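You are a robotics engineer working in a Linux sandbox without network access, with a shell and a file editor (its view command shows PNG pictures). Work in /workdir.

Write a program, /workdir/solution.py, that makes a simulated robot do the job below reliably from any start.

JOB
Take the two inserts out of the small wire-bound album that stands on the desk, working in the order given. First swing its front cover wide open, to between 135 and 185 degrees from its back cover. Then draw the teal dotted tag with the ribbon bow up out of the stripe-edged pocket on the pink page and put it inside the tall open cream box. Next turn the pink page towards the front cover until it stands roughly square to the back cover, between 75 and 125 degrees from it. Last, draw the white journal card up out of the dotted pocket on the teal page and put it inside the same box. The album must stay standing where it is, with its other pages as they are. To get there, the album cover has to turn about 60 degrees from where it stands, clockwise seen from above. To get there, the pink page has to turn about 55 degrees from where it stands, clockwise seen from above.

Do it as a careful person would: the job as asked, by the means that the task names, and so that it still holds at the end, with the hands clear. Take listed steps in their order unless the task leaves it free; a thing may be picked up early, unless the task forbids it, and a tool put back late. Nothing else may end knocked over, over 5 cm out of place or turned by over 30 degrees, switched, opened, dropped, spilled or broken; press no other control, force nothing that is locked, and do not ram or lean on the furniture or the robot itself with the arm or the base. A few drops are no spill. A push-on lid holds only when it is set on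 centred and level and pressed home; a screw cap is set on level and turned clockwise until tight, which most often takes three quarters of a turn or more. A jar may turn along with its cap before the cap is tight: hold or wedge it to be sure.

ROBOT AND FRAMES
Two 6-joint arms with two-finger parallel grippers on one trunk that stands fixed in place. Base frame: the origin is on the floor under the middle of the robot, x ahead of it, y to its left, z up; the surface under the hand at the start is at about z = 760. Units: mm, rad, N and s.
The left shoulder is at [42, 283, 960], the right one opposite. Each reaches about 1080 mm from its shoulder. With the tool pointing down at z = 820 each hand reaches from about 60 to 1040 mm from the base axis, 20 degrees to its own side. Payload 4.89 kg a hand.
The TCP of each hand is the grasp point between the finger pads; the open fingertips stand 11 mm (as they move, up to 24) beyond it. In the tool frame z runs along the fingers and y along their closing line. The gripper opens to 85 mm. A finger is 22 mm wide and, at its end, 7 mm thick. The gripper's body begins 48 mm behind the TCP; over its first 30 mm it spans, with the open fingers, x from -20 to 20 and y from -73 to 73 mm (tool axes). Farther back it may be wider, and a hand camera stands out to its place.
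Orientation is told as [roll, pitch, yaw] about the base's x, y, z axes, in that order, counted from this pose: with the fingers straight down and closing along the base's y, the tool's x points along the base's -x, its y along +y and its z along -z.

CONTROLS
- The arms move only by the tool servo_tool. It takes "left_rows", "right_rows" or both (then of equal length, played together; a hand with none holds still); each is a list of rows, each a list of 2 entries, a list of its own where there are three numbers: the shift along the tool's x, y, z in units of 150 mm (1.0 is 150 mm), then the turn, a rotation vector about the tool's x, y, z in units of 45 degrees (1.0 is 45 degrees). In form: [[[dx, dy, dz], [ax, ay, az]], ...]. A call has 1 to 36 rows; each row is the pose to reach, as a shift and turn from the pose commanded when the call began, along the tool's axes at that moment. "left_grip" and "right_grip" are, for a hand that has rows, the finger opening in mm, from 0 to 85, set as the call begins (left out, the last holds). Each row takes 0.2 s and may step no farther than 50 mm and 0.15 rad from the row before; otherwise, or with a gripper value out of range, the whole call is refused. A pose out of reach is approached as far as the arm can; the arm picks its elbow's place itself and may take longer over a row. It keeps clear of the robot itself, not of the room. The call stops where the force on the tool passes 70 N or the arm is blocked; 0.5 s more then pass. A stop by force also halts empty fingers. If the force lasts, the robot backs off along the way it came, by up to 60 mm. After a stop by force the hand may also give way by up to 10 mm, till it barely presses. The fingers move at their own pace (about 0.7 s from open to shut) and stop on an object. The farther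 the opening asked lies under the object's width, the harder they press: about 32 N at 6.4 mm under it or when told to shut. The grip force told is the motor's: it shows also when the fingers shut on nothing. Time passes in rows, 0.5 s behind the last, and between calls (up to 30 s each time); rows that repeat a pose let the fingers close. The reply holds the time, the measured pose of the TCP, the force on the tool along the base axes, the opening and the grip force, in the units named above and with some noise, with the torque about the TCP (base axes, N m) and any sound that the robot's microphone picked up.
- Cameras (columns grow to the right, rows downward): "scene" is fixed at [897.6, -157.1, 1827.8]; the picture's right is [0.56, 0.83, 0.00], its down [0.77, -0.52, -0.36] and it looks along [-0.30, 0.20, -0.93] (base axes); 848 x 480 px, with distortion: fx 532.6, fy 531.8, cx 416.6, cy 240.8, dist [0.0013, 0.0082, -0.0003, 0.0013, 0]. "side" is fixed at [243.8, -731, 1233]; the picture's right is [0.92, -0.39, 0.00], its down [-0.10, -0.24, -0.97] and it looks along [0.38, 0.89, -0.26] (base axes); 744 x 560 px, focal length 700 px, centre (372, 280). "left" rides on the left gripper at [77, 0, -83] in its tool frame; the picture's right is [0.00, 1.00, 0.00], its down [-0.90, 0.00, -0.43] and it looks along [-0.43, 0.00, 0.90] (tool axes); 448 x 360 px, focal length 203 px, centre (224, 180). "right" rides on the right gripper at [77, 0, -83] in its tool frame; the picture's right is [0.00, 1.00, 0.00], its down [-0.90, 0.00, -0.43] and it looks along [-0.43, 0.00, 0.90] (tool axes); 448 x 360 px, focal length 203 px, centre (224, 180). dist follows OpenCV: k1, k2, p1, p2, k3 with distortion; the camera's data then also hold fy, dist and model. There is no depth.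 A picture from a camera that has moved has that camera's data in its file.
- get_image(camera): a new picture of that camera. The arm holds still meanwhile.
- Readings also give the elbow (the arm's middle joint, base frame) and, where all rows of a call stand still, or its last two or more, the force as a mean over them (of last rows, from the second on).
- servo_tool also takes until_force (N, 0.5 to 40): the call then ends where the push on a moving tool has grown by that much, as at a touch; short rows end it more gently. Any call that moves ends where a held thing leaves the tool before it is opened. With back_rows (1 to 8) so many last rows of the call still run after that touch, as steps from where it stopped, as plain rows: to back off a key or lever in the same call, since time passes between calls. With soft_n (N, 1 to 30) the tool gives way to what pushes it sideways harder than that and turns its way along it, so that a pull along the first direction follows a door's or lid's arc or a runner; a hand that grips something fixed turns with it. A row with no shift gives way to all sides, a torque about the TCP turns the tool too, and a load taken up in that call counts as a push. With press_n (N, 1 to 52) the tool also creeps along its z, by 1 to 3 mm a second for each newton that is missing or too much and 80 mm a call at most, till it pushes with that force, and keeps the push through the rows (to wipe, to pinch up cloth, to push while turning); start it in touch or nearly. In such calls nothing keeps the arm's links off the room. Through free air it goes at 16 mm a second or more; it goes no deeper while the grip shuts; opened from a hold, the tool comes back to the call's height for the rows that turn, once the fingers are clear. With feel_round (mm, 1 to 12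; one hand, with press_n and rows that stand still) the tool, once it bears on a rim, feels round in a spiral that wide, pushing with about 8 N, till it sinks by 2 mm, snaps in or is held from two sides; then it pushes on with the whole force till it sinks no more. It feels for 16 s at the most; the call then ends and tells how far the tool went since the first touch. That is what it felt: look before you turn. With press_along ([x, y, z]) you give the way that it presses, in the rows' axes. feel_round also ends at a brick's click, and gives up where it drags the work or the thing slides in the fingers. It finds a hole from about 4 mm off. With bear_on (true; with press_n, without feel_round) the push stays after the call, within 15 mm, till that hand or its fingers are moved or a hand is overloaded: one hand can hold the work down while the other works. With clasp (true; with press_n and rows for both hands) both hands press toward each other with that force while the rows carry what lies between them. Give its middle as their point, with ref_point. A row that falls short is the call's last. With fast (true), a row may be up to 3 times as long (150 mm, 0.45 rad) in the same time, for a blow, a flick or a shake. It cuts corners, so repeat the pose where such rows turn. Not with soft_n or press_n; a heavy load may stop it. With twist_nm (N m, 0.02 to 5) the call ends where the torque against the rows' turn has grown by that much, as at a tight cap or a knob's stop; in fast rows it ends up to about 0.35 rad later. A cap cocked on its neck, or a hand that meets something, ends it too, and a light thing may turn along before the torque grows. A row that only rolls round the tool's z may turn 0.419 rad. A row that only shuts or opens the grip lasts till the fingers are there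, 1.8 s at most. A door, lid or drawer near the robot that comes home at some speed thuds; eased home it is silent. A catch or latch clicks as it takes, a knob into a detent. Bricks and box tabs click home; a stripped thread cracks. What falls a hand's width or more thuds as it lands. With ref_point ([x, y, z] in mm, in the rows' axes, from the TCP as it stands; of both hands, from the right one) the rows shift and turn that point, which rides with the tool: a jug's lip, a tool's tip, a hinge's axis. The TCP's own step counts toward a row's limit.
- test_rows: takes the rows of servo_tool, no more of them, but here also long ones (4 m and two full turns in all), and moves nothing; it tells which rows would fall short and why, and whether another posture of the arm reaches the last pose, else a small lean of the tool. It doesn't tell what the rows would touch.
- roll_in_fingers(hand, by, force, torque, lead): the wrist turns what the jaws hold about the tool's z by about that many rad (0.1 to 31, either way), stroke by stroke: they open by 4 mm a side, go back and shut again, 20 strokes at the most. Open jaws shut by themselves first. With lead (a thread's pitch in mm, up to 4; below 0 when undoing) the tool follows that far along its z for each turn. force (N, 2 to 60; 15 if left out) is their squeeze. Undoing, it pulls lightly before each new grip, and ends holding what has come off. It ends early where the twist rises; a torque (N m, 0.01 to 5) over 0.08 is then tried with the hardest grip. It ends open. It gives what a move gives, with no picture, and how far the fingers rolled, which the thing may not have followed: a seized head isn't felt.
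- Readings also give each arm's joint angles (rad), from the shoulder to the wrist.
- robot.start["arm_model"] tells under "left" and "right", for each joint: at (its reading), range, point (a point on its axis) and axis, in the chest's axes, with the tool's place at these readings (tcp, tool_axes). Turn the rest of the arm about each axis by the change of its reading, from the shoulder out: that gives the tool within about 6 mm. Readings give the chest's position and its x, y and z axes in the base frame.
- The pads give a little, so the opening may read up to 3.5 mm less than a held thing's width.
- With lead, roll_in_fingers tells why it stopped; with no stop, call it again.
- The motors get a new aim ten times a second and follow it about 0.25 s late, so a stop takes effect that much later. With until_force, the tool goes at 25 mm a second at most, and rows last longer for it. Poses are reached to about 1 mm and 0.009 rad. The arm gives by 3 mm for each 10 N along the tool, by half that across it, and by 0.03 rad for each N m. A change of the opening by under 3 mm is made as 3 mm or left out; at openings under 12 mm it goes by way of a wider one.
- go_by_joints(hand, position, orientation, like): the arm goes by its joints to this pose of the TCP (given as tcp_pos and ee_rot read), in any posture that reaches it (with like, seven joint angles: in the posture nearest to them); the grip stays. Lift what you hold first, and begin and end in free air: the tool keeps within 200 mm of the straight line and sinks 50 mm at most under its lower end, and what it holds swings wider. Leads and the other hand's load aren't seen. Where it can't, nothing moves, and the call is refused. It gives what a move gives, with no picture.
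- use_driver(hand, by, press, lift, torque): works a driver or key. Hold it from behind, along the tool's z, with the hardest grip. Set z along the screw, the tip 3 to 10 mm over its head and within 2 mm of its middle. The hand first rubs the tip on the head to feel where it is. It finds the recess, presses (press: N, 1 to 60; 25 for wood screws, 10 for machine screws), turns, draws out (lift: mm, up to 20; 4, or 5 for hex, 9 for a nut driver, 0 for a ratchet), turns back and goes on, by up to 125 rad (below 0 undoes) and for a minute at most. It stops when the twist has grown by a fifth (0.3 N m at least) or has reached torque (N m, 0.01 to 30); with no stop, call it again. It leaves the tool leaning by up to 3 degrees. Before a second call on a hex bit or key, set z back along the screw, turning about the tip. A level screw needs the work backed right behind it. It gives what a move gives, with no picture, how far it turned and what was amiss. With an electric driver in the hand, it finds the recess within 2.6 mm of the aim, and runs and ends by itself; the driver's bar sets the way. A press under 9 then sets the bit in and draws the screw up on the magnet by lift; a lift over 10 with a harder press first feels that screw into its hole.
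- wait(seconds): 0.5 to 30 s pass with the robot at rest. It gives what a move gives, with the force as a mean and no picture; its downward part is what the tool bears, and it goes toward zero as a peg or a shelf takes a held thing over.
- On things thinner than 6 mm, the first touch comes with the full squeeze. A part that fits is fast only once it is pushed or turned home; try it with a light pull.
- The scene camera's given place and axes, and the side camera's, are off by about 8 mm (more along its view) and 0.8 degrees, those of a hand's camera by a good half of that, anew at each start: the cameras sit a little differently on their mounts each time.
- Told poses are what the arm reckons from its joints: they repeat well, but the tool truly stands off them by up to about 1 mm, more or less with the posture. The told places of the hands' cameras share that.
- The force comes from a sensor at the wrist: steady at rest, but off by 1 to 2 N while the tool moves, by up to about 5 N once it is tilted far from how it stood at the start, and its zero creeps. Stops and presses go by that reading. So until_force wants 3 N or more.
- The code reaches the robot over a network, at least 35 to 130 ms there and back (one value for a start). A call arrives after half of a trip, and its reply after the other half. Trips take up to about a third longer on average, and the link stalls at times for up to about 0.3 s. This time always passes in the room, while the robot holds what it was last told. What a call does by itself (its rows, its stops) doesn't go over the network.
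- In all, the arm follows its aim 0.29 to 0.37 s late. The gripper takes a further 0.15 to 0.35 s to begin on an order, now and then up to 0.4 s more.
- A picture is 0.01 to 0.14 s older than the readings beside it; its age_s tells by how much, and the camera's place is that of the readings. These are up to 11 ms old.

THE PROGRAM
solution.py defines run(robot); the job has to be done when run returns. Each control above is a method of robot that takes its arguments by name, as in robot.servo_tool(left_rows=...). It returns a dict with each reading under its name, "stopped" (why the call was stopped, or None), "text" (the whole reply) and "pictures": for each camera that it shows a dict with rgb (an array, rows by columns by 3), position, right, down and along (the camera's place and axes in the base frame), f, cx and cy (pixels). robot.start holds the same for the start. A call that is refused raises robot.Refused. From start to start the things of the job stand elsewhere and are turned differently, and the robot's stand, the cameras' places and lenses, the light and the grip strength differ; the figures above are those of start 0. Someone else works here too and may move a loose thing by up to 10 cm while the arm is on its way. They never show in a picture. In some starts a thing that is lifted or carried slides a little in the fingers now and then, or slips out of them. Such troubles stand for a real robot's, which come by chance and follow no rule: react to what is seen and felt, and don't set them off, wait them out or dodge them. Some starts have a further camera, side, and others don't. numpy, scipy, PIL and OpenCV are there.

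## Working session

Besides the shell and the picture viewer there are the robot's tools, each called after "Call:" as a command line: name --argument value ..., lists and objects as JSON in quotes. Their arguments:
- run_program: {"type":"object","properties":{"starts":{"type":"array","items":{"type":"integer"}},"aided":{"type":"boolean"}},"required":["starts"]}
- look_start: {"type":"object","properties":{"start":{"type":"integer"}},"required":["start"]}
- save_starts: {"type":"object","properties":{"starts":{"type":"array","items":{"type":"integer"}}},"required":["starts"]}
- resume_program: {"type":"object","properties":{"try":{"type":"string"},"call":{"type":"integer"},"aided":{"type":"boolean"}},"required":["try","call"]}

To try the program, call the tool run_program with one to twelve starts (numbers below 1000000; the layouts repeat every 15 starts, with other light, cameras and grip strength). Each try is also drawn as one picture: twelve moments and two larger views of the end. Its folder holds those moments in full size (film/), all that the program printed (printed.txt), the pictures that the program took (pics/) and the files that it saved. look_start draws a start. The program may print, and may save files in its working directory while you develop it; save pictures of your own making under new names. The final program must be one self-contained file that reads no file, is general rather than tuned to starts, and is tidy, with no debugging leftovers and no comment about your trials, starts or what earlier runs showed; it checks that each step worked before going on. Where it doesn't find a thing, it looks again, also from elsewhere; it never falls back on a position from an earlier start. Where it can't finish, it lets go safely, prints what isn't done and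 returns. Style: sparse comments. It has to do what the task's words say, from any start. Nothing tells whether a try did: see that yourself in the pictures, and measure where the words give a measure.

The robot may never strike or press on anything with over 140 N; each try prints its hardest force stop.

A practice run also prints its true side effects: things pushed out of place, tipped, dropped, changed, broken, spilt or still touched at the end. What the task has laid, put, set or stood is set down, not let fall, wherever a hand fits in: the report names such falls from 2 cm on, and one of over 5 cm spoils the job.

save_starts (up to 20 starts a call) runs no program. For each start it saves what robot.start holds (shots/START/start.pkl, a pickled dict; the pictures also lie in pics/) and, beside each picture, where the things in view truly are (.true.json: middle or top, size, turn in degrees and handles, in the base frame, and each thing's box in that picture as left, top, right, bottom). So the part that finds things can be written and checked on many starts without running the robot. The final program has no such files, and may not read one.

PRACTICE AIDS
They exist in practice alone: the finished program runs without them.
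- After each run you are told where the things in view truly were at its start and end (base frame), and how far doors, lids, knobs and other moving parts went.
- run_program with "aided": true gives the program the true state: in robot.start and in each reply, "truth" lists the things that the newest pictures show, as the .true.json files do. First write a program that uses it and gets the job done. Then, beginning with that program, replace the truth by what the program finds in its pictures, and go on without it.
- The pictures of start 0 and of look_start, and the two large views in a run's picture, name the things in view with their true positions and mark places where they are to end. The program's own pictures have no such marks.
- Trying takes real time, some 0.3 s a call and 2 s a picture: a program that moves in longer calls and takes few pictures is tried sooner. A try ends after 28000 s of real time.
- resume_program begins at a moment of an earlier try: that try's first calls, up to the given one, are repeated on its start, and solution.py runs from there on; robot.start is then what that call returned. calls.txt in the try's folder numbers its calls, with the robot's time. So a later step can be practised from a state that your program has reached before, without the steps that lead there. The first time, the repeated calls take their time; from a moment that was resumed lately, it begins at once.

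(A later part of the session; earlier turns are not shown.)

```bash
cd /workdir && ls && ls dev && wc -l dev/p*.py dev/good_040.py && cat dev/p1_motion.py
```

```text
__pycache__
dev
pics
runs
shots
solution.py
start0
truth_tab.py
b2.py
base.py
build.sh
dbg.py
e1.py
e10.py
e11.py
e12.py
e13.py
e14.py
e15.py
e16.py
e2.py
e3.py
e4.py
e5.py
e6.py
e7.py
e8.py
e9.py
final.py
good_040.py
lab.py
mont.py
p1_motion.py
p1_motion_v1.py
p2_eyes.py
p2_eyes_v1.py
p3_job.py
p3_job_v1.py
p3_job_v2.py
p3_job_v3.py
shots.py
sl.py
stub.py
sum.sh
t1.py
t10.py
t11.py
t12.py
t13.py
t14.py
t15.py
t16.py
t17.py
t2.py
t3.py
t4.py
t5.py
t6.py
t7.py
t8.py
t9.py
vis.py
   229 dev/p1_motion.py
   190 dev/p1_motion_v1.py
   192 dev/p2_eyes.py
   157 dev/p2_eyes_v1.py
   442 dev/p3_job.py
   228 dev/p3_job_v1.py
   342 dev/p3_job_v2.py
   433 dev/p3_job_v3.py
   837 dev/good_040.py
  3050 total
"""Open the album, put its tag and its journal card in the box, and turn the pink page between."""
from functools import cached_property
from itertools import combinations, product

import cv2
import numpy as np
from scipy.ndimage import maximum_filter1d
from scipy.optimize import least_squares
from scipy.spatial.transform import Rotation as Rot
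from scipy.stats import gmean

UP = np.array([0.0, 0.0, 1.0])

# The robot (mm, rad).
SIDE = {'left': 1, 'right': -1}
MAX_STRETCH = 810
MAX_ROLL = 2.85
TIP, PAD_HALF = 23.5, 11.0
LEFT_REST = np.array([500.0, 340.0, 1150.0])
CAM_AT = np.array([77.0, 0.0, -83.0])
CAM_AXES = np.column_stack([[0, 1, 0], [-0.9023, 0, -0.4311], [-0.4311, 0, 0.9023]])

# The things (mm). Along a leaf, s runs from the hinge outward and n toward the leaf's front.
DESK = 760.0
LEAF_TOP = DESK + 125
LEAF_N = {'cover': 6.3, 'pink': -0.6, 'teal': -3.0, 'gold': -6.0, 'back': -8.8}
BOX_HALF, BOX_WALL = np.array([105.0, 70.0]), 3.0
BOX_FLOOR, BOX_RIM = DESK + 4, DESK + 176

# An insert is placed by its outer bottom corner (s, z); a hold is (inward of that corner, up from it, wrist lean).
TAG = dict(name='tag', leaf='pink', size=(70, 121), corner=(97, DESK + 16), n=4.0, mouth=DESK + 112,
           strip=(12, 110.2, 34), opening=16, thick=(1.5, 4.8), firm=2.95, box_lean=31, box_tilt=3)
CARD = dict(name='card', leaf='teal', size=(78, 84), corner=(168, DESK + 46), n=-0.5, mouth=DESK + 99,
            strip=(10, 80, 55), opening=12, thick=(0.5, 1.9), box_lean=10, box_tilt=0,
            pocket=(86, 174), propped=42, deep=(48, 64, 57))

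# Degrees from the back cover: aim, least, most.
GOALS = {'cover': (149, 141, 179), 'pink': (101, 85, 116)}

# Views over the desk: camera's place, point looked at, wrist roll.
DESK_VIEWS = [((470, -330, 1260), (600, -260, DESK), 0.5), ((560, -60, 1280), (720, -20, DESK), 0),
              ((690, -50, 1220), (860, 60, DESK), 0.3), ((660, 120, 1230), (860, 120, DESK), 0),
              ((680, -250, 1230), (820, -200, DESK), 0.5), ((520, -520, 1240), (620, -480, DESK), 1)]
# Views of the album: the camera's angle from the back cover, its distance from the hinge and height, wrist roll, s looked at.
SURVEY_VIEWS = [(50, 270, 1100, -0.5, 20), (70, 240, 1085, 0.5, 30), (35, 200, 1110, 1.4, 80),
                (80, 170, 1112, 2.3, 80), (15, 130, 1105, 2.3, 110)]
CHECK_VIEWS = [(82, 190, 1112, 2.4, 90), (47, 185, 1110, 2.2, 90), (14, 165, 1108, 1.9, 110),
               (35, 260, 1150, 1.7, 60), (65, 290, 1170, 1.9, 40)]
# Where the things are sought: middle and half extent.
ALBUM_REGION = (np.array([850, 80]), (220, 320))
BOX_REGION = (np.array([620, -180]), (260, 520))


class Failed(Exception):
    pass


def unit(v):
    return v / np.linalg.norm(v, axis=-1, keepdims=True)


def heading(deg):
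    return np.array([np.cos(np.radians(deg)), np.sin(np.radians(deg)), 0.0])


def flat(p):
    return np.array([p[0], p[1], 0.0])


def leaning(toward, lean):
    """Tool axes whose wrist leans toward a heading, with the camera on the upper side."""
    y = heading(toward - 90)
    z = -np.cos(np.radians(lean)) * UP - np.sin(np.radians(lean)) * heading(toward)
    return np.column_stack([np.cross(-y, z), -y, z])


def gripper_outline(gap):
    z = np.arange(TIP, -100, -1.0)
    levels = [-100, -68, -40, -21, -5, 17, 17.1, TIP]
    y = np.interp(z, levels, [63, 63, 44, 30, 14.5, 13, 6.5, 6.5]) + gap / 2 * np.interp(z, [-68, -5], [0.4, 1])
    x = np.where(z > -5, PAD_HALF, 20)
    fingers = [np.column_stack([a * x, b * y, z]) for a in (-1, 1) for b in (-1, 1)]
    blocks = [(x, y, z) for x in (-55, 64, 98) for y in (-25, 25) for z in range(-84, -124, -2)]
    return np.vstack(fingers + [blocks])


class Hand:
    def __init__(self, robot, state, name):
        self.robot, self.state, self.name = robot, state, name
        self.shoulder = np.array([60.0, 420.0 * SIDE[name], 960.0])

    @property
    def p(self):
        return np.array(self.state[self.name + '_tcp_pos'], float)

    @property
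    def R(self):
        return Rot.from_euler('xyz', self.state[self.name + '_ee_rot']).as_matrix() @ np.diag([-1.0, 1, -1])

    @property
    def gap(self):
        return self.state[self.name + '_finger_gap']

    def force(self):
        self.state.update(self.robot.wait(seconds=0.6))
        return np.array(self.state[self.name + '_contact_force'], float)

    def _elbow_axis(self, p, z):
        w = p - 242 * z - self.shoulder
        a = np.arctan2(w[1], w[0]) + SIDE[self.name] * np.arcsin(min(1, 134 / np.hypot(w[0], w[1])))
        return np.array([-np.sin(a), np.cos(a), 0])

    def stretch(self, p, R):
        """Distance from the shoulder to the wrist's first joint: 817 with a straight elbow."""
        z = R[:, 2]
        v = self._elbow_axis(p, z)
        return np.linalg.norm(p - 242 * z - self.shoulder + SIDE[self.name] * 134 * v - 100 * unit(np.cross(z, v)))

    def roll(self, p, R):
        x = unit(np.cross(self._elbow_axis(p, R[:, 2]), R[:, 2]))
        return np.arctan2(np.cross(x, R[:, 0]) @ R[:, 2], x @ R[:, 0])

    def rolled(self, p, z, roll):
        x = unit(np.cross(self._elbow_axis(p, z), z))
        x = x * np.cos(roll) + np.cross(z, x) * np.sin(roll)
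        return np.column_stack([x, np.cross(z, x), z])

    def reaches(self, p, R):
        return self.stretch(p, R) <= MAX_STRETCH and abs(self.roll(p, R)) <= MAX_ROLL

    def within_reach(self, p, R):
        while self.stretch(p, R) > MAX_STRETCH + 3:
            p = p + unit(flat(self.shoulder - p))
        return p

    def follow(self, poses, grip=None, **options):
        """Goes through the poses; returns why it was stopped, or None."""
        if grip is not None:
            options[self.name + '_grip'] = float(grip)
        for i in range(0, len(poses), 36):
            p0, R0 = self.p, self.R
            rows = [[(R0.T @ (p - p0) / 150).tolist(), (Rot.from_matrix(R0.T @ R).as_rotvec() * 4 / np.pi).tolist()]
                    for p, R in poses[i:i + 36]]
            self.state.update(self.robot.servo_tool(**{self.name + '_rows': rows}, **options))
            if self.state['stopped']:
                return self.state['stopped']
        return None

    def move(self, p, R=None, grip=None, step=40, **options):
        """A straight move that rolls the wrist the way its range allows and stays within reach."""
        p0, R0 = self.p, self.R
        R = R0 if R is None else R
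        r0, r1 = self.roll(p0, R0), self.roll(p, R)
        count = int(np.linalg.norm(p - p0) / step) + 1
        while True:
            poses = [(p0, R0)]
            for k in np.arange(1, count + 1) / count:
                q = p0 + (p - p0) * k
                Rk = self.rolled(q, unit(R0[:, 2] * (1 - k) + R[:, 2] * k), r0 + (r1 - r0) * k)
                poses.append((self.within_reach(q, Rk), Rk))
            worst = max(max(Rot.from_matrix(A.T @ B).magnitude() / 0.13, np.linalg.norm(b - a) / 46)
                        for (a, A), (b, B) in zip(poses, poses[1:]))
            if (worst <= 1 and abs(r1 - r0) < 0.3 * count) or count > 200:
                break
            count += 1
        self.aim = poses[-1]
        return self.follow(poses[1:], grip, **options)

    def go(self, p, R=None, grip=None, step=40):
        """A move through free air that has to arrive."""
        stopped = self.move(p, R, grip, step)
        p, R = self.aim
        if stopped or np.linalg.norm(self.p - p) > 6 or Rot.from_matrix(self.R.T @ R).magnitude() > 0.05:
            raise Failed(f'the {self.name} hand did not get where it was sent ({stopped or "out of reach"})')

    def rise(self, z, step=25):
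        if self.p[2] < z:
            self.move(flat(self.p) + z * UP, step=step)

    def back_off(self, by, up):
        self.move(self.p + by * unit(flat(self.shoulder - self.p)) + up * UP)

    def grip(self, gap):
        if abs(self.gap - gap) > 1 or gap == 0:
            self.follow([(self.p, self.R)] * 5, gap)

    def aim_camera(self, at, target, roll):
        along, R = unit(target - at), self.R
        for _ in range(20):
            R = Rot.from_rotvec(np.cross(R @ CAM_AXES[:, 2], along)).as_matrix() @ R
            R = self.rolled(at - R @ CAM_AT, R[:, 2], roll)
        return at - R @ CAM_AT, R


class Album:
    def __init__(self, pivot, headings):
        self.pivot, self.headings = pivot, headings

    def angle(self, leaf):
        return self.headings['back'] - self.headings[leaf]

    def turned(self, leaf, by):
        return Album(self.pivot, {**self.headings, leaf: self.headings[leaf] - by})

    def point(self, direction, s, n, z):
        return self.pivot + s * heading(direction) + n * heading(direction - 90) + z * UP


class Sheet:
    """An insert in the plane of its page, tilted outward about its outer bottom corner."""

    def __init__(self, album, spec, corner=None, tilt=0):
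        self.direction = album.headings[spec['leaf']]
        s, z = corner or spec['corner']
        self.origin = album.point(self.direction, s, spec['n'], z)
        out, cos, sin = heading(self.direction), np.cos(np.radians(tilt)), np.sin(np.radians(tilt))
        self.axes = np.array([sin * UP - cos * out, cos * UP + sin * out])
        self.corners = self.origin + (np.array([[0, 0], [1, 0], [0, 1], [1, 1]]) * spec['size']) @ self.axes

    def hold(self, inward, up, lean, twist=0):
        """The pose that brings the lowest corner of the pads to a point of the insert."""
        R = leaning(self.direction - twist, lean)
        return self.origin + np.array([inward, up]) @ self.axes - TIP * R[:, 2] + PAD_HALF * R[:, 0], R


class Box:
    def __init__(self, centre, yaw):
        self.centre, self.yaw = centre, yaw
        self.axes = np.column_stack([heading(yaw), heading(yaw + 90)])
```

```bash
cd /workdir && cat dev/p3_job.py
```

```text
def between(keys, counts):
    """Evenly spaced values from each key to the next."""
    return [v for a, b, n in zip(keys, keys[1:], counts) for v in np.linspace(a, b, n + 1)[1:]]


def tag_path(album):
    s, z = TAG['corner']
    heights = [z] + between((z, z + 8, TAG['mouth'] + 14), (5, 20))
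    return [Sheet(album, TAG, (s, h)).hold(*TAG['strip']) for h in heights]


def propping_path(album):
    """Lifts the card, tips it and rests its bottom edge on the pocket's inner end, one corner staying inside."""
    (s, z), top, (inward, up, lean) = CARD['corner'], CARD['mouth'] - 13, CARD['strip']
    rest = [CARD['pocket'][0], CARD['mouth']] + 62 * heading(-24)[:2]
    keys = [(s, z, 0, 0), (s, top - 8, 0, 0), (s, top, 15, 15), (s - 22, top, 15, 15), (*rest, 24, 17)]
    return [Sheet(album, CARD, (s, z), tilt).hold(inward, up, lean + turn)
            for s, z, tilt, turn in keys[:1] + between(keys, (7, 4, 5, 5))]


def propped_card(album, lift=0, turn=0):
    """The card standing on a corner between the two ends of its pocket."""
    (inner, outer), (cos, sin, _) = CARD['pocket'], heading(CARD['propped'])
    corner = inner + (outer - inner) * cos * cos, CARD['mouth'] - (outer - inner) * cos * sin + lift
    return Sheet(album, CARD, corner, CARD['propped'] + turn)


def card_path(album):
    inward, up, lean = CARD['deep']
    keys = [(0, 0), (20, 0), (60, 12)]
    return [propped_card(album, lift, turn).hold(inward, up, lean + turn) for lift, turn in keys[:1] + between(keys, (4, 8))]


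class Job:
    def __init__(self, robot):
        self.robot, self.state = robot, dict(robot.start)
        self.left, self.right = Hand(robot, self.state, 'left'), Hand(robot, self.state, 'right')
        self.mount = self.album = self.box = self.carried = None
        self.steadied = False

    # Looking

    def look(self):
        self.state.update(self.robot.get_image(camera='right'))
        keep(self)
        return Shot(self.state['pictures']['right'], self.right.gap)

    def view(self, at, target, roll):
        H = self.right
        H.move(*H.aim_camera(np.array(at), np.array(target), roll), grip=85 if self.carried is None else None)
        return self.look()

    def view_album(self, angle, r, z, roll, aim):
        direction = self.album.headings['back'] - angle
        return self.view(self.album.point(direction, r, 0, z), self.album.point(direction, aim, 0, LEAF_TOP - 65), roll)

    def survey(self):
        self.left.move(LEFT_REST)
        wide = [self.look()] + [self.view(*view) for view in DESK_VIEWS[:2]]
        for view in DESK_VIEWS[2:]:
            wide.append(self.view(*view))
            self.album = rough_album(wide, fit_mount(wide), *ALBUM_REGION, around(270, 70, 2), split=72)
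            compare(self)
            if self.album:
                near = [self.view_album(*view) for view in SURVEY_VIEWS]
                self.mount = fit_mount(wide + near)
                self.album = find_album(near, self.mount, self.album)
                compare(self)
            if self.album:
                self.box = find_box(wide, self.mount, *BOX_REGION) or self.seek_box()
                compare(self, 'box')
                return
        raise Failed('the album was not found')

    def measure_album(self):
        self.right.rise(LEAF_TOP + 100)
        shots = [self.view_album(*view) for view in CHECK_VIEWS[:2]]
        for view in CHECK_VIEWS[2:]:
            shots.append(self.view_album(*view))
            album = find_album(shots, self.mount, self.album)
            if album:
                self.album = album
                compare(self)
                return
        raise Failed('the album was lost from sight')

    def seek_box(self):
        self.right.rise(BOX_RIM + 190)
        shots = [self.view(*DESK_VIEWS[0])]
        for view in DESK_VIEWS[1:]:
            shots.append(self.view(*view))
            box = find_box(shots, self.mount, *BOX_REGION)
            if box:
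                return box
        raise Failed('the box was not found')

    def measure_box(self, p, R):
        """Looks from beside the given pose, so that the fingers hide none of the rim."""
        ray, to_rim = R @ CAM_AXES @ [0, -0.31, 1], self.box.centre + BOX_RIM * UP - p - R @ CAM_AT
        self.right.move(p + to_rim - ray * to_rim[2] / ray[2], R)
        self.box = find_box([self.look()], self.mount, self.box.centre, 130) or self.seek_box()
        compare(self, 'box')

    # Turning leaves

    def push_leaf(self, H, leaf, angle):
        """Pushes a leaf round by its top edge with the shut fingers; only their tips go into a narrow gap."""
        album = self.album
        start, end = album.headings[leaf], album.headings['back'] - angle
        way = np.sign(start - end)
        narrow = any(0 < way * (other - start) < 28 for other in album.headings.values())
        s, depth, space = (172, 7, 4) if narrow else (150, 14, 14)
        outline = gripper_outline(0) - [0, 0, TIP]

        def section(direction, lean, roll):
            """The pushing point, the tool's axes and how far the fingers extend ahead of their tips."""
            point = album.point(direction, s, LEAF_N[leaf], LEAF_TOP - depth)
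            z = -np.cos(np.radians(lean)) * UP - np.sin(np.radians(lean)) * unit(flat(H.shoulder - point))
            R = H.rolled(point, z, roll)
            body = outline @ R.T
            return point, R, body[body[:, 2] < depth] @ heading(direction - 90) * way

        def pose(direction, lean, clear, lift=0):
            roll = 0 if H is self.left else np.pi / 2
            if narrow:
                roll = min(roll + np.linspace(-1, 1, 11), key=lambda r: np.ptp(section(start, lean, r)[2]))
            point, R, ahead = section(direction, lean, roll)
            return point - TIP * R[:, 2] - (ahead.max() + clear) * way * heading(direction - 90) + lift * UP, R

        lean = next((a for a in range(0, 60, 5)
                     if H.reaches(*pose(start, a, space, 40)) and H.reaches(*pose(end, a, 0, 40))), None)
        if lean is None:
            raise Failed(f'the {leaf} leaf is out of reach')
        log('push', leaf, 'narrow', narrow, 'lean', lean, 'roll', round(H.roll(*pose(start, lean, 0)), 2), 'width', np.ptp(section(start, lean, H.roll(*pose(start, lean, 0)))[2]).round())
        H.go(*pose(start, lean, space, 90), grip=0)
        H.go(*pose(start, lean, space, 38))
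        if not H.move(*pose(start, lean, space), step=5, until_force=4):
            H.follow([pose(start, lean, c) for c in between((space, 0), [4])] +
                     [pose(d, lean, 0) for d in between((start, end), [int(abs(start - end) / 2) + 3])])
            H.follow([pose(end, lean, c) for c in between((0, space * 0.7), [2])])
        H.rise(LEAF_TOP + 120)

    def turn_leaf(self, leaf, goal=None):
        aim, least, most = goal or GOALS[leaf]
        for _ in range(4):
            if least <= self.album.angle(leaf) <= most:
                return
            if leaf == 'cover':
                self.right.back_off(150, 70)
                self.push_leaf(self.left, leaf, aim)
                self.left.move(LEFT_REST)
            else:
                self.push_leaf(self.right, leaf, aim)
            self.album = self.album.turned(leaf, aim - self.album.angle(leaf))
            self.measure_album()
        if not least <= self.album.angle(leaf) <= most:
            raise Failed(f'the {leaf} leaf stands at {self.album.angle(leaf):.0f} degrees')

    def steady_album(self):
        """The left hand bears down on the back leaves beside the hinge and stays there."""
        H = self.left
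        for _ in range(3):
            back = self.album.headings['back']
            R = leaning(back - 165, 35) @ Rot.from_euler('z', -90, degrees=True).as_matrix()
            p = self.album.point(back - 4, 22, -6, LEAF_TOP) - TIP * R[:, 2] + 6.5 * np.sign(R[2, 1]) * R[:, 1]
            self.right.back_off(60, 30)
            H.rise(LEAF_TOP + 110)
            H.go(p + 70 * UP, R, grip=0)
            H.go(p + 7 * UP, R, step=20)
            self.steadied = bool(H.move(p - 6 * UP, R, step=1.5, until_force=3))
            log('hold', (H.p - p).round(1))
            if self.steadied:
                H.follow([(H.p, H.R)] * 8, press_n=14, bear_on=True, press_along=(H.R.T @ -UP).tolist())
            else:
                H.rise(LEAF_TOP + 110)
                H.move(LEFT_REST)
            self.measure_album()
            if self.steadied:
                return
        raise Failed('the left hand did not meet the top of the album')

    def release_album(self):
        if self.steadied:
            self.steadied = False
            self.left.move(self.left.p + 8 * UP, step=1.5)
            self.left.rise(LEAF_TOP + 110)
            self.left.move(LEFT_REST)

    # Drawing the inserts

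    def holds(self, spec):
        return spec['thick'][0] < self.right.gap < spec['thick'][1]

    def settle(self, spec, rest):
        """Shifts the shut fingers across the page till the insert no longer presses on its pocket."""
        H, start = self.right, self.right.p
        front = heading(self.album.headings[spec['leaf']] - 90)
        for _ in range(3):
            push = (H.force() - rest) @ front
            log('null', push.round(2))
            if abs(push) < 0.7:
                break
            H.move(H.p + np.clip(push / 1.3, -2, 2) * front)
        self.album = Album(self.album.pivot + (H.p - start) @ front * front, self.album.headings)

    def pinch_strip(self, spec, paths):
        """Pinches the strip of an insert that shows above its page; returns how far above the plan, or None."""
        H, leaf, (inward, up, lean) = self.right, spec['leaf'], spec['strip']
        twist = next((a for a in range(26) if H.reaches(*Sheet(self.album, spec).hold(inward, up + 10, lean, a))), None)
        give = next((a for a in np.arange(0, 14, 0.5) if all(
            H.reaches(*pose) for path in paths for pose in path(self.album.turned(leaf, a)))), None)
        if twist is None or give is None:
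            raise Failed(f'the {spec["name"]} is out of reach')
        log(spec['name'], 'twist', twist, 'give', give)
        if give <= 1.5 and twist <= 2:
            give = twist = 0

        def pose(height, turn=0, askew=None):
            return Sheet(self.album.turned(leaf, turn), spec).hold(inward, up + height, lean, twist if askew is None else askew)

        if np.linalg.norm(H.p - pose(0)[0]) > 100:
            H.go(*pose(110), grip=spec['opening'])
            H.go(*pose(50))
        above = 0
        for _ in range(7):
            H.grip(spec['opening'])
            if H.p[2] > pose(25)[0][2]:
                H.move(*pose(20), step=5, until_force=3)
            if H.move(*pose(above), step=2.5, until_force=3):
                log('touch', (H.p - pose(0)[0]).round(1))
                return None
            rest = H.force()
            H.grip(0)
            log('shut', above, H.gap, (H.p - H.aim[0]).round(1))
            if H.gap > spec['thick'][0] and give + twist > 0:
                # With the pads askew the insert binds, so its page gives a little toward the arm.
                H.follow([pose(above, give * k, twist * (1 - k)) for k in np.linspace(0, 1, 11)[1:]])
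                self.album, give, twist = self.album.turned(leaf, give), 0, 0
            elif self.holds(spec):
                self.settle(spec, rest)
                return above
            else:
                above += 1.0 if H.gap > spec['thick'][0] else -1.6
                if above < -4:
                    break
        return None

    def lift(self, spec, path, above=0, least_gap=0):
        """Lifts a pinched insert; one that catches or is left hanging by its very edge is lowered again."""
        H = self.right
        stopped = H.follow([(H.within_reach(p + above * UP, R), R) for p, R in path[1:]], until_force=5)
        slide(self, spec['name'], 'lifted')
        if self.holds(spec) and (stopped or H.gap < least_gap):
            H.move(*path[0], step=5, until_force=3)
            return False
        return self.holds(spec)

    def look_again(self, spec):
        self.right.grip(spec['opening'])
        self.measure_album()

    def draw_tag(self):
        for _ in range(12):
            above = self.pinch_strip(TAG, [tag_path])
            if above is None:
                self.look_again(TAG)
                continue
            corners = (Sheet(self.album, TAG).corners - self.right.p) @ self.right.R
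            slide(self, 'tag', 'pinched')
            path, least_gap = tag_path(self.album), min(self.right.gap - 0.25, TAG['firm'])
            if self.lift(TAG, path[:-5], above, least_gap) and self.lift(TAG, path[:1] + path[-5:], above):
                return corners
        raise Failed('the tag did not come out')

    def pinch_propped_card(self):
        H, (p, R) = self.right, card_path(self.album)[0]
        H.grip(CARD['opening'])
        if np.linalg.norm(H.p - p) > 100:
            H.go(p + 110 * UP, R)
            H.go(p + 50 * UP, R)
        if H.move(p, R, step=4, until_force=3):
            log('touch deep', (H.p - p).round(1))
            return False
        rest = H.force()
        H.grip(0)
        slide(self, 'card', 'deep')
        if self.holds(CARD):
            self.settle(CARD, rest)
        return self.holds(CARD)

    def draw_card(self):
        """Too little of the card shows to carry it by, so it is first propped up in its pocket and taken again."""
        moved = False
        for _ in range(16):
            if moved and self.pinch_propped_card():
                corners = (propped_card(self.album).corners - self.right.p) @ self.right.R
                if self.lift(CARD, card_path(self.album)):
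                    return corners
                continue
            above = self.pinch_strip(CARD, [propping_path, card_path])
            if above is None:
                self.look_again(CARD)
            else:
                moved = True
                slide(self, 'card', 'pinched')
                self.right.follow([(self.right.within_reach(p + above * UP, R), R)
                                   for p, R in propping_path(self.album)[1:]], until_force=5)
                slide(self, 'card', 'propped')
        raise Failed('the card did not come out')

    # Putting them in the box

    def box_pose(self, spec, corners):
        """The pose that stands an insert across the middle of the box's floor, as far from the walls as reach allows."""
        H, box, options = self.right, self.box, []
        for side, askew, upright in product((-90, 90), range(-30, 31, 5), (0, 8, 16, 24)):
            R = Rot.from_rotvec(heading(box.yaw + 90) * np.radians(spec['box_tilt'])).as_matrix()
            R = R @ leaning(box.yaw + side + askew, spec['box_lean'] - upright)
            held, body = corners @ R.T, gripper_outline(12) @ R.T
            z = BOX_FLOOR - held[:, 2].min()
            inside = np.vstack([held, body[body[:, 2] + z < BOX_RIM + 5]]) @ box.axes
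            p = box.centre - box.axes @ (inside.max(0) + inside.min(0)) / 2 + z * UP
            room = min(BOX_HALF - BOX_WALL - np.ptp(inside, axis=0) / 2)
            if room > 4 and H.reaches(p, R) and H.reaches(p + 205 * UP, R):
                options.append((min(room, 10) - (abs(askew) + upright) / 10 - abs(H.roll(p, R) - 1) / 10, p, R))
        if not options:
            raise Failed('the box is out of reach')
        _, p, R = max(options, key=lambda option: option[0])
        log('room', round(_, 1), 'roll', round(H.roll(p, R), 2))
        return p, R

    def check_held(self, spec):
        slide(self, spec['name'], 'check')
        if not self.holds(spec):
            self.carried = None
            raise Failed(f'the {spec["name"]} fell out of the fingers')

    def stand_down(self, z):
        """Lowers the carried insert till it bears on something; tells whether it did so before the tool got to z."""
        H = self.right
        rest = H.force()
        H.move(flat(H.p) + z * UP, step=1.5, until_force=3)
        for _ in range(8):
            f = H.force() - rest
            log('floor', round(H.p[2] - z, 1), f.round(1))
            if f[2] > 1.2:
                return True
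            H.move(H.p - 0.7 * UP)
        return False

    def leave_in_box(self, spec, p, R):
        """Lowers the insert to the floor and lets go; tells whether it got there."""
        H, mouth = self.right, p + (BOX_RIM - BOX_FLOOR - 15) * UP
        if H.move(mouth, R, step=5, until_force=4):
            return False
        before = self.look()
        if fit_box([before], self.mount, self.box)[1] < 0.18:
            return False
        down = not H.move(p + 25 * UP, R, step=5, until_force=4) and self.stand_down(p[2] - 10)
        slide(self, spec['name'], 'check')
        if not self.holds(spec):
            print(f'The {spec["name"]} left the fingers early, inside the box.')
        elif not down:
            return False
        H.grip(12)
        self.carried = None
        H.move(mouth, R, step=20)
        if changed_floor(before, self.look(), self.mount, self.box) < 500:
            raise Failed(f'the {spec["name"]} is not to be seen in the box')
        return True

    def put_in_box(self, spec, corners):
        H, over = self.right, (BOX_RIM - BOX_FLOOR + 40) * UP
        self.carried = corners
        H.rise(BOX_RIM + 35 + np.linalg.norm(corners, axis=1).max(), step=30)
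        for _ in range(6):
            self.check_held(spec)
            seen_at, (p, R) = self.box.centre, self.box_pose(spec, corners)
            self.measure_box(p + over, R)
            self.check_held(spec)
            if np.linalg.norm(self.box.centre - seen_at) > 25:
                continue
            p, R = self.box_pose(spec, corners)
            H.go(p + over, R)
            done = self.leave_in_box(spec, p, R)
            H.rise((p + over)[2], step=20)
            if done:
                return
            log('early touch', (H.p - p).round(1))
        raise Failed(f'the {spec["name"]} did not get down to the floor of the box')

    # The whole job

    def stow(self, spec, draw):
        self.steady_album()
        self.put_in_box(spec, draw())
        self.release_album()
        self.measure_album()

    def check_leaves(self, teal):
        self.turn_leaf('teal', (teal, 0, teal + 3))
        for leaf in GOALS:
            self.turn_leaf(leaf)

    def let_go(self):
        """Frees both hands and draws them back; a carried insert is first stood on the desk, away from the box."""
        H = self.right
        if self.carried is not None:
            self.release_album()
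            R = leaning(self.album.headings['teal'], 20)
            z = DESK - (self.carried @ R.T)[:, 2].min()
            spots = [self.album.point(self.album.headings['back'] - angle, 260, 0, z) for angle in (30, 55, 80, 105)]
            p = max(spots, key=lambda spot: np.linalg.norm(spot - self.box.centre))
            H.rise(BOX_RIM + 180)
            H.move(flat(p) + H.p[2] * UP, R)
            H.move(p - 10 * UP, R, step=4, until_force=3)
        H.grip(max(H.gap, 16))
        H.rise(BOX_RIM + 100, step=15)
        self.release_album()
        H.back_off(120, 50)

    def work(self):
        steps = {'opening the front cover': lambda: self.turn_leaf('cover'),
                 'putting the tag in the box': lambda: self.stow(TAG, self.draw_tag),
                 'turning the pink page': lambda: self.turn_leaf('pink'),
                 'putting the journal card in the box': lambda: self.stow(CARD, self.draw_card),
                 'checking the leaves at the end': lambda: self.check_leaves(teal)}
        try:
            self.survey()
            teal = self.album.angle('teal')
            for name in list(steps):
                steps[name]()
                del steps[name]
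        except (Failed, self.robot.Refused) as trouble:
            print(f'Stopped because {trouble}. Not done: {"; ".join(steps)}.')
        self.let_go()


def run(robot):
    Job(robot).work()
```

```bash
cd /workdir && cat dev/p2_eyes.py; cat dev/dbg.py; cat dev/build.sh dev/final.py
```

```text
class Shot:
    """A picture of the right hand's camera."""

    def __init__(self, picture, gap):
        self.rgb, self.f = picture['rgb'], picture['f']
        self.centre = np.array([picture['cx'], picture['cy']]) - 0.5
        self.told = np.array(picture['position'], float)
        self.axes = Rot.from_matrix(np.column_stack([picture[k] for k in ('right', 'down', 'along')])).as_matrix()
        self.clear = np.full(self.rgb.shape[:2], 255, np.uint8)
        outline = gripper_outline(gap)
        for side in (-1, 1):
            finger = outline[(side * outline[:, 1] > 0) & (outline[:, 2] > -70)]
            inner = np.column_stack([finger[:, 0], np.where(finger[:, 2] > -45, side * (gap / 2 - 3), 0), finger[:, 2]])
            for part in (finger[:, 2] > -45, finger[:, 2] < -35):
                pixels = self.pixels((np.vstack([finger[part], inner[part]]) - CAM_AT) @ CAM_AXES)
                cv2.fillConvexPoly(self.clear, cv2.convexHull(pixels.astype(np.int32)), 0)

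    def pixels(self, points):
        return points[..., :2] / np.maximum(points[..., 2:], 1) * self.f + self.centre

    def pose(self, mount):
        return self.told + self.axes @ mount[:3], self.axes @ Rot.from_rotvec(mount[3:]).as_matrix()

    @cached_property
    def features(self):
        grey = cv2.createCLAHE(2.0, (4, 4)).apply(cv2.cvtColor(self.rgb, cv2.COLOR_RGB2GRAY))
        sift = cv2.SIFT_create(1200, contrastThreshold=0.02, enable_precise_upscale=True)
        keys, looks = sift.detectAndCompute(grey, self.clear)
        if len(keys) < 2:
            return np.zeros((0, 3)), np.zeros((0, 128), np.float32)
        spots = (np.array([k.pt for k in keys]) - self.centre) / self.f
        return unit(np.column_stack([spots, np.ones(len(keys))])), np.sqrt(looks / looks.sum(1, keepdims=True))


def fit_mount(shots):
    """How the camera really sits on the hand: the shift and turn that make matching rays meet."""
    def misses(mount, pairs):
        poses, out = [shot.pose(mount) for shot in shots], []
        for i, j, a, b in pairs:
            base, a, b = unit(poses[j][0] - poses[i][0]), a @ poses[i][1].T, b @ poses[j][1].T
            na, nb = np.cross(base, a), np.cross(base, b)
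            out.append((na * b).sum(1) / np.sqrt((na ** 2 + nb ** 2).sum(1)) * shots[i].f)
        return np.concatenate(out)

    pairs = []
    for i, j in combinations(range(len(shots)), 2):
        (rays_a, looks_a), (rays_b, looks_b) = shots[i].features, shots[j].features
        if len(rays_a) and len(rays_b) and np.linalg.norm(shots[i].told - shots[j].told) > 30:
            matches = cv2.BFMatcher().knnMatch(looks_a, looks_b, k=2)
            index = np.array([(m.queryIdx, m.trainIdx) for m, n in matches if m.distance < 0.75 * n.distance], int)
            a, b = rays_a[index.reshape(-1, 2)[:, 0]], rays_b[index.reshape(-1, 2)[:, 1]]
            near = np.abs(misses(np.zeros(6), [(i, j, a, b)])) < 8
            if near.sum() > 5:
                pairs.append((i, j, a[near], b[near]))
    x, spread = np.zeros(6), np.array([3, 3, 3, 0.006, 0.006, 0.006])
    for width in (3, 1, 0.4) if pairs else ():
        def residuals(x):
            miss = misses(x * spread, pairs)
            return np.append(np.sign(miss) * np.sqrt(np.log1p((miss / width) ** 2)), x)
        x = least_squares(residuals, x).x
    return x * spread


class Plan:
    """Pictures laid on a level plane, telling how well they show a straight edge at that height."""

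    def __init__(self, shots, mount, z, centre, reach, blur, steps=False, steep=1):
        self.step, self.corner = blur / 1.5, np.array(centre[:2]) - reach
        x, y = (np.arange(0, 2 * r, self.step) for r in np.broadcast_to(reach, 2))
        points = np.dstack(np.meshgrid(x + self.corner[0], y + self.corner[1]) + (np.full((len(y), len(x)), z),))
        self.steps, self.steep, self.layers, self.maps = steps, steep, [], {}
        for shot in shots:
            at, axes = shot.pose(mount)
            pixels = shot.pixels((points - at) @ axes).astype(np.float32)
            image = np.log(cv2.remap(shot.rgb.astype(np.float32), pixels, None, cv2.INTER_LINEAR) + 12)
            seen = cv2.erode(cv2.remap(shot.clear, pixels, None, cv2.INTER_NEAREST), np.ones((7, 7))) > 0
            gy, gx = np.gradient(cv2.GaussianBlur(image, None, 1.5), axis=(0, 1))
            (xy, xx), (yy, _) = (np.gradient(g @ np.float32([0.6, 0.3, 0.1]), axis=(0, 1)) for g in (gx, gy))
            self.layers.append((seen, np.float32((points - at)[..., :2] / (at[2] - z)), gx, gy, xx, xy, yy))

    def evidence(self, direction):
        key = round(direction / 10) % 18
        if key not in self.maps:
            c, s, _ = heading(10 * key).tolist()
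            total = count = 0
            for seen, slant, gx, gy, xx, xy, yy in self.layers:
                ridge = 2 * c * s * xy - s * s * xx - c * c * yy - abs(2 * c * s * xy + c * c * xx + s * s * yy)
                strength = np.maximum(ridge, 0) / 0.05
                if self.steps:
                    step = np.linalg.norm(c * gy - s * gx, axis=2) - np.linalg.norm(c * gx + s * gy, axis=2)
                    strength += np.maximum(step, 0) / 0.15
                weight = seen / (1 + (slant @ np.float32([-s, c]) / self.steep) ** 2)
                total, count = total + weight * strength / (1 + strength), count + weight
            self.maps[key] = ((total + 0.01) / (count + 0.1)).astype(np.float32)
        return self.maps[key]

    def support(self, origins, direction, span, offset):
        """The mean evidence on a stretch of line that is placed from each of the origins."""
        line = np.linspace(*span, int((span[1] - span[0]) / self.step / 4))[:, None] * heading(direction)
        line = (line + offset * heading(direction - 90))[:, :2] - self.corner
        spots = np.float32(origins / self.step)[:, None] + np.float32(line / self.step)
        return cv2.remap(self.evidence(direction), spots, None, cv2.INTER_LINEAR).mean(1)


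def lattice(centre, reach, step):
    x, y = (np.arange(-r, r + step / 2, step) for r in np.broadcast_to(reach, 2))
    return np.dstack(np.meshgrid(x, y)).reshape(-1, 2) + centre[:2]


def best_fan(plan, pivots, backs, angles):
    """The album whose top edges show best, among the pivots, the back cover's headings and the leaves' angle ranges."""
    step, total, fans = backs[1] - backs[0], 0, {}
    for leaf, (least, most) in {'back': (0, 0), **angles}.items():
        width = int((most - least) / step) + 1
        directions = backs[0] - most + step * np.arange(len(backs) + width - 1)
        seen = np.array([plan.support(pivots, d, (20, 178), LEAF_N[leaf]) for d in directions])
        total = total + np.log(maximum_filter1d(seen, width, axis=0)[width // 2:][:len(backs)])
        fans[leaf] = directions, seen, width
    i, j = np.unravel_index(np.argmax(total), total.shape)
    found = {leaf: (seen[i:i + width, j].max(), directions[i + seen[i:i + width, j].argmax()])
             for leaf, (directions, seen, width) in fans.items()}
    return Album(flat(pivots[j]), {leaf: d for leaf, (_, d) in found.items()}), [v for v, _ in found.values()]


def best_rim(plan, centres, yaws):
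    half = BOX_HALF - BOX_WALL / 2
    score = np.array([np.prod([plan.support(centres, yaw + 90 * k, (-half[k], half[k]), side * half[1 - k])
                               for k in (0, 1) for side in (-1, 1)], axis=0) ** 0.25 for yaw in yaws])
    i, j = np.unravel_index(np.argmax(score), score.shape)
    return Box(flat(centres[j]), yaws[i]), score[i, j]


def around(value, spread, step):
    return value + np.arange(-spread, spread + step / 2, step)


def rough_album(shots, mount, centre, reach, backs, split):
    """The front cover is sought at more than the split angle, the pink page at less."""
    plan = Plan(shots, mount, LEAF_TOP, centre, np.add(reach, 190), 3.5)
    album, seen = best_fan(plan, lattice(centre, reach, 5), backs, {'cover': (split, 195), 'pink': (25, split), 'teal': (4, 18)})
    log('rough', album.pivot[:2].round(), np.round(seen, 2))
    return album if gmean(seen) > 0.22 else None


def leaves_in_order(plan, album):
    """The angles of the three best edges before the gold page, named by their order."""
    angles, leaves = np.arange(5, 196, 0.5), ('teal', 'pink', 'cover')
    teal, pink, cover = (np.concatenate([plan.support(album.pivot[None, :2], album.headings['back'] - a, (20, 178), LEAF_N[leaf])
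                                         for a in angles]) for leaf in leaves)
    apart = angles[:, None] - angles >= 7
    below, above = apart * teal, apart.T * cover
    best = np.argmax(below.max(1) * pink * above.max(1))
    return dict(zip(leaves, angles[[below[best].argmax(), best, above[best].argmax()]]))


def find_album(shots, mount, last):
    split = (last.angle('cover') + last.angle('pink')) / 2
    album = rough_album(shots, mount, last.pivot, 110, around(last.headings['back'], 21, 1.5), split)
    if album is None:
        return None
    plan, gold = Plan(shots, mount, LEAF_TOP, album.pivot, 200, 1.3, steep=0.3), {'gold': (1, 4.2)}
    angles = {leaf: (album.angle(leaf) - 8, album.angle(leaf) + 8) for leaf in ('cover', 'pink')}
    album, _ = best_fan(plan, lattice(album.pivot, 12, 1.5), around(album.headings['back'], 9, 0.4),
                        {**angles, 'teal': (5, 22), **gold})
    angles = {leaf: (a - 1.5, a + 1.5) for leaf, a in leaves_in_order(plan, album).items()}
    album, seen = best_fan(plan, lattice(album.pivot, 2.4, 0.4), around(album.headings['back'], 0.9, 0.15), {**angles, **gold})
    log('fine', np.round(seen, 2))
    return album if min(seen) > 0.18 and gmean(seen) > 0.27 else None


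def fit_box(shots, mount, box):
    plan = Plan(shots, mount, BOX_RIM, box.centre, 140, 1.5, steps=True)
    return best_rim(plan, lattice(box.centre, 8, 1), around(box.yaw, 4, 0.5))


def find_box(shots, mount, centre, reach):
    plan = Plan(shots, mount, BOX_RIM, centre, np.add(reach, 130), 3.5, steps=True)
    box, seen = fit_box(shots, mount, best_rim(plan, lattice(centre, reach, 5), np.arange(0, 180, 3))[0])
    log('rim', box.centre[:2], box.yaw, round(seen, 2))
    return box if seen > 0.3 else None


def changed_floor(before, after, mount, box):
    """The area of the box's floor that differs between two pictures taken from the same place."""
    at, axes = after.pose(mount)
    spots = lattice(np.zeros(2), BOX_HALF - 8, 2) @ box.axes.T + box.centre + BOX_FLOOR * UP
    u, v = np.clip(after.pixels((spots - at) @ axes), 0, np.array(after.clear.shape[::-1]) - 1).astype(int).T
    change = cv2.GaussianBlur(np.log((after.rgb + 12.0) / (before.rgb + 12.0)), None, 2)
    change = np.abs(change - np.median(change, axis=(0, 1))).max(2)
    return 4 * np.count_nonzero((change[v, u] > 0.12) & (after.clear[v, u] > 0))

import pickle, inspect, builtins
SHOTS, KNOWN = [], {}
_f = open('log.txt', 'w')
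def log(*a): _f.write(' '.join(map(str, a)) + '\n'); _f.flush()
def note(job):
    for t in job.state.get('truth', []): KNOWN[t['name']] = t
def slide(job, name, tag):
    t = [t for t in job.state.get('truth', []) if name in t['name'] and 'size' in t and ('journal' in t['name'] or 'dotted tag' in t['name'])]
    H = job.right
    log('   slide', name, tag, 't', job.state['t'], *((((np.array(t[0]['centre']) - H.p) @ H.R).round(0), 'foot', t[0]['foot_top_z'][0], 'tilt', t[0]['tilt']) if t else ()), 'z', H.p[2], 'gap', H.gap, job.state['right_contact_force'], (job.state['stopped'] or '').replace('(right hand)', '')[11:50])
def keep(job):
    note(job)
    st = [f.function for f in inspect.stack()[2:6] if f.function not in ('view', 'view_album', '<listcomp>')]
    SHOTS.append(dict(cam='right', tag=st[0] + str(len(SHOTS)), pic=job.state['pictures']['right'], known=dict(KNOWN), state={k: v for k, v in job.state.items() if k != 'pictures'}))
def compare(job, what='album'):
    note(job); k = KNOWN
    if what == 'box':
        t = k.get('photo box')
        if t: log('   boxerr', (job.box.centre[:2] - t['centre'][:2]).round(1), round((job.box.yaw - t['yaw'] + 90) % 180 - 90, 1), 'at', t['centre'])
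    elif job.album:
        A = job.album
        log('   album t', job.state['t'], A.pivot[:2].round(1), round(A.headings['back'], 1), np.round([A.angle(l) for l in A.headings][1:], 1))
        if 'album cover' in k and 'pink page' in k:
            a = dict(cover=k['album cover']['now'], pink=k['pink page']['now'], teal=k.get('teal page', dict(now=6.8))['now'], back=0)
            T = Album(flat(k['album cover']['pivot']), {n: 280.2 - v for n, v in a.items()})
            e = [(A.point(A.headings[l], s, 0, 0) - T.point(T.headings[l], s, 0, 0)) @ heading(T.headings[l] - 90) for l, s in (('pink', 85), ('teal', 158))]
            log('   alberr', (A.pivot - T.pivot)[:2].round(1), np.array([A.headings[l] - T.headings[l] for l in a]).round(1), 'lat', np.round(e, 1))
def after(job):
    job.look(); log('   after', [(t['name'], t['centre'], t['tilt']) for t in job.state.get('truth', []) if t['name'] in ('dotted tag', 'journal card', 'photo box')])
_run = run
def run(robot):
    for t in robot.start.get('truth', []): KNOWN[t['name']] = t
    try: _run(robot)
    finally: pickle.dump(SHOTS, open('shots.pkl', 'wb'))
_follow = Hand.follow
def follow(self, poses, grip=None, **o):
    s = _follow(self, poses, grip, **o)
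    if s and 'changed by' not in s and 'left the tool' not in s:
        log('STOP', self.name, [f.function for f in inspect.stack()[1:4]], self.state['t'], self.p, self.state[self.name + '_contact_force'], s[:150])
    return s
Hand.follow = follow
cd /workdir && cat dev/p1_motion.py dev/p2_eyes.py dev/p3_job.py dev/dbg.py > solution.py && python -m py_compile solution.py && echo built
import re
s=''.join(open(f'/workdir/dev/{n}.py').read() for n in ('p1_motion','p2_eyes','p3_job'))
s=''.join(l for l in s.splitlines(True) if not re.match(r'\s*(log|slide|keep|compare|after)\(',l))
open('/workdir/solution.py','w').write(s.rstrip()+'\n')
compile(s,'solution.py','exec'); print('final',s.count('\n'),'lines; longest',max(map(len,s.splitlines())))
```

```bash
cd /workdir && python dev/final.py && cmp solution.py dev/good_040.py && echo same; ls runs | tail -30 | tr '\n' ' '; echo; ls runs/037_start61; sed -n 44,62p runs/037_start61/calls.txt | cut -c1-200; grep -v album runs/037_start61/log.txt | tail -12; echo; sed -n 46,62p runs/041_start82/calls.txt | cut -c1-200; tail -8 runs/041_start82/log.txt; cat dev/lab.py dev/sl.py
```

```text
final 837 lines; longest 129
same
037_start64 037_start66 037_start70 037_start74 038_start61 039_start61 040_start105 040_start106 040_start107 040_start108 040_start109 040_start110 040_start111 040_start112 040_start113 040_start114 040_start115 040_start116 041_start76 041_start77 041_start78 041_start79 041_start80 041_start81 041_start82 041_start83 041_start84 041_start85 041_start87 041_start88 
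calls.txt
film
film.png
log.txt
pics
printed.txt
shots.pkl
solution.py
44 72.8 s servo_tool
45 73.9 s servo_tool
46 75.8 s servo_tool
47 78.2 s servo_tool
48 79.4 s wait
49 81.7 s servo_tool
50 82.9 s wait
51 87.6 s servo_tool
52 89.3 s servo_tool
53 90.8 s servo_tool
54 95.2 s servo_tool
55 95.3 s get_image
56 97.6 s servo_tool
57 99.5 s servo_tool
58 101.0 s servo_tool
59 109.0 s servo_tool
60 113.2 s servo_tool
61 114.7 s servo_tool
   alberr [-0.8 -0.1] [0.1 0.5 0.  0.3] lat [-0.1  0.7]
tag twist 0 give 0.0
shut 0 3.6 [-0.2 -0.   0.5]
null 0.66
   slide tag pinched t 82.9 [-18.   1.  75.] foot 776.0 tilt 0 z 912.3 gap 3.6 [0.9, 0.4, -0.3] 
   slide tag lifted t 87.6 [-18.  -0.  75.] foot 860.0 tilt 0 z 996.3 gap 3.6 [0.9, -0.7, -0.8] 
   slide tag lifted t 89.3 [-18.  -0.  75.] foot 885.0 tilt 0 z 1021.7 gap 3.6 [0.7, 0.3, -1.1] 
   slide tag check t 90.8 [-18.  -0.  75.] foot 983.0 tilt 1 z 1120.0 gap 3.6 [0.9, 0.5, -1.4] 
room 9.9 roll -0.1
rim [ 501. -196.] 113.5 0.45
   boxerr [-3. -4.] 0.5 at [504.0, -192.0, 848.0]
   slide tag check t 95.2 [-163.  125.  302.] foot 760.0 tilt 90 z 1116.2 gap 0.0 [-0.3, 0.5, -0.6] 

46 74.0 s servo_tool
47 76.6 s servo_tool
48 77.7 s wait
49 80.0 s servo_tool
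50 81.2 s wait
51 82.1 s servo_tool
52 83.2 s wait
53 88.0 s servo_tool
54 89.8 s servo_tool
55 91.3 s servo_tool
56 95.5 s servo_tool
57 95.5 s get_image
58 98.1 s servo_tool
59 100.0 s servo_tool
60 101.5 s servo_tool
61 109.6 s servo_tool
62 113.9 s servo_tool
   slide tag pinched t 83.2 [-15.  -1.  76.] foot 776.0 tilt 1 z 911.8 gap 3.2 [-1.2, 0.9, 0.4] 
   slide tag lifted t 88.0 [-16.  -0.  76.] foot 859.0 tilt 1 z 995.9 gap 3.6 [-1.1, -0.1, -1.3] 
   slide tag lifted t 89.8 [-16.  -0.  75.] foot 886.0 tilt 1 z 1022.4 gap 3.6 [-1.0, 0.9, -0.9] 
   slide tag check t 91.3 [-17.  -0.  76.] foot 984.0 tilt 1 z 1120.3 gap 3.6 [-1.1, 0.3, -0.5] 
room 9.9 roll 0.36
rim [460. -76.] 89.5 0.55
   boxerr [-1. -1.] 0.5 at [461.0, -75.0, 848.0]
   slide tag check t 95.5 [-224.  100.  273.] foot 760.0 tilt 90 z 1114.0 gap 0.0 [0.5, -0.6, 0.2] 
import sys,pickle,time,glob,os
from functools import cached_property
log=lambda *a: None
exec(open('/workdir/dev/p1_motion.py').read()); exec(open('/workdir/dev/p2_eyes.py').read())
np.set_printoptions(suppress=True,linewidth=200,precision=2)
def load(run):
    S=[s for s in pickle.load(open(f'/workdir/runs/{run}/shots.pkl','rb')) if s['cam']=='right']
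    for s in S: s['shot']=Shot(s['pic'],s['state']['right_finger_gap'])
    if 'known' not in S[0] and 'known' in S[1]: S[0]['known']=S[1]['known']
    return S
def grid(ims,cols,out='/workdir/pics/m.png'):
    ims=[np.dstack([i]*3) if i.ndim==2 else i for i in ims]
    h=max(i.shape[0] for i in ims); w=max(i.shape[1] for i in ims)
    W=np.zeros((h*((len(ims)+cols-1)//cols),w*cols,3),np.uint8)
    for k,i in enumerate(ims): W[k//cols*h:k//cols*h+i.shape[0],k%cols*w:k%cols*w+i.shape[1]]=i
    cv2.imwrite(out,W[...,::-1])
def truth(s):
    k=s['known']
    a=dict(cover=k['album cover']['now'], pink=k['pink page']['now'], teal=k.get('teal page', dict(now=6.8))['now'], gold=k.get('gold dotted page', dict(now=3.2))['now'], back=0)
    return Album(flat(k['album cover']['pivot']), {n: 280.2 - v for n, v in a.items()})
RUNS=['026_start14','026_start4','026_start6','020_start9','020_start3','019_start8','019_start10']
import glob,re,sys
for r in sorted(glob.glob(f'/workdir/runs/{sys.argv[1]}_start*')):
    L=open(r+'/log.txt').read().splitlines(); out=[]
    for l in L:
        m=re.match(r'\s*slide (tag|card) (\w+) t ([\d.]+) \[(.*?)\] foot ([\d.]+) tilt (\d+) z ([\d.]+) gap ([\d.]+)',l)
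        if m:
            v=[float(x) for x in m[4].split()]
            out.append(f"{m[2][:3]} g{-0.56*v[0]+0.83*v[2]:.0f} h{0.83*v[0]+0.56*v[2]:.0f} {m[8]}" if m[1]=='tag' else f"{m[2][:3]} {v[0]:.0f},{v[2]:.0f}"+('' if float(m[8])>0.5 else ' OUT'))
        elif re.match('area|STOP|early|touch',l): out.append(l[:60])
    print(r.split('/')[-1], '|'.join(out))
```

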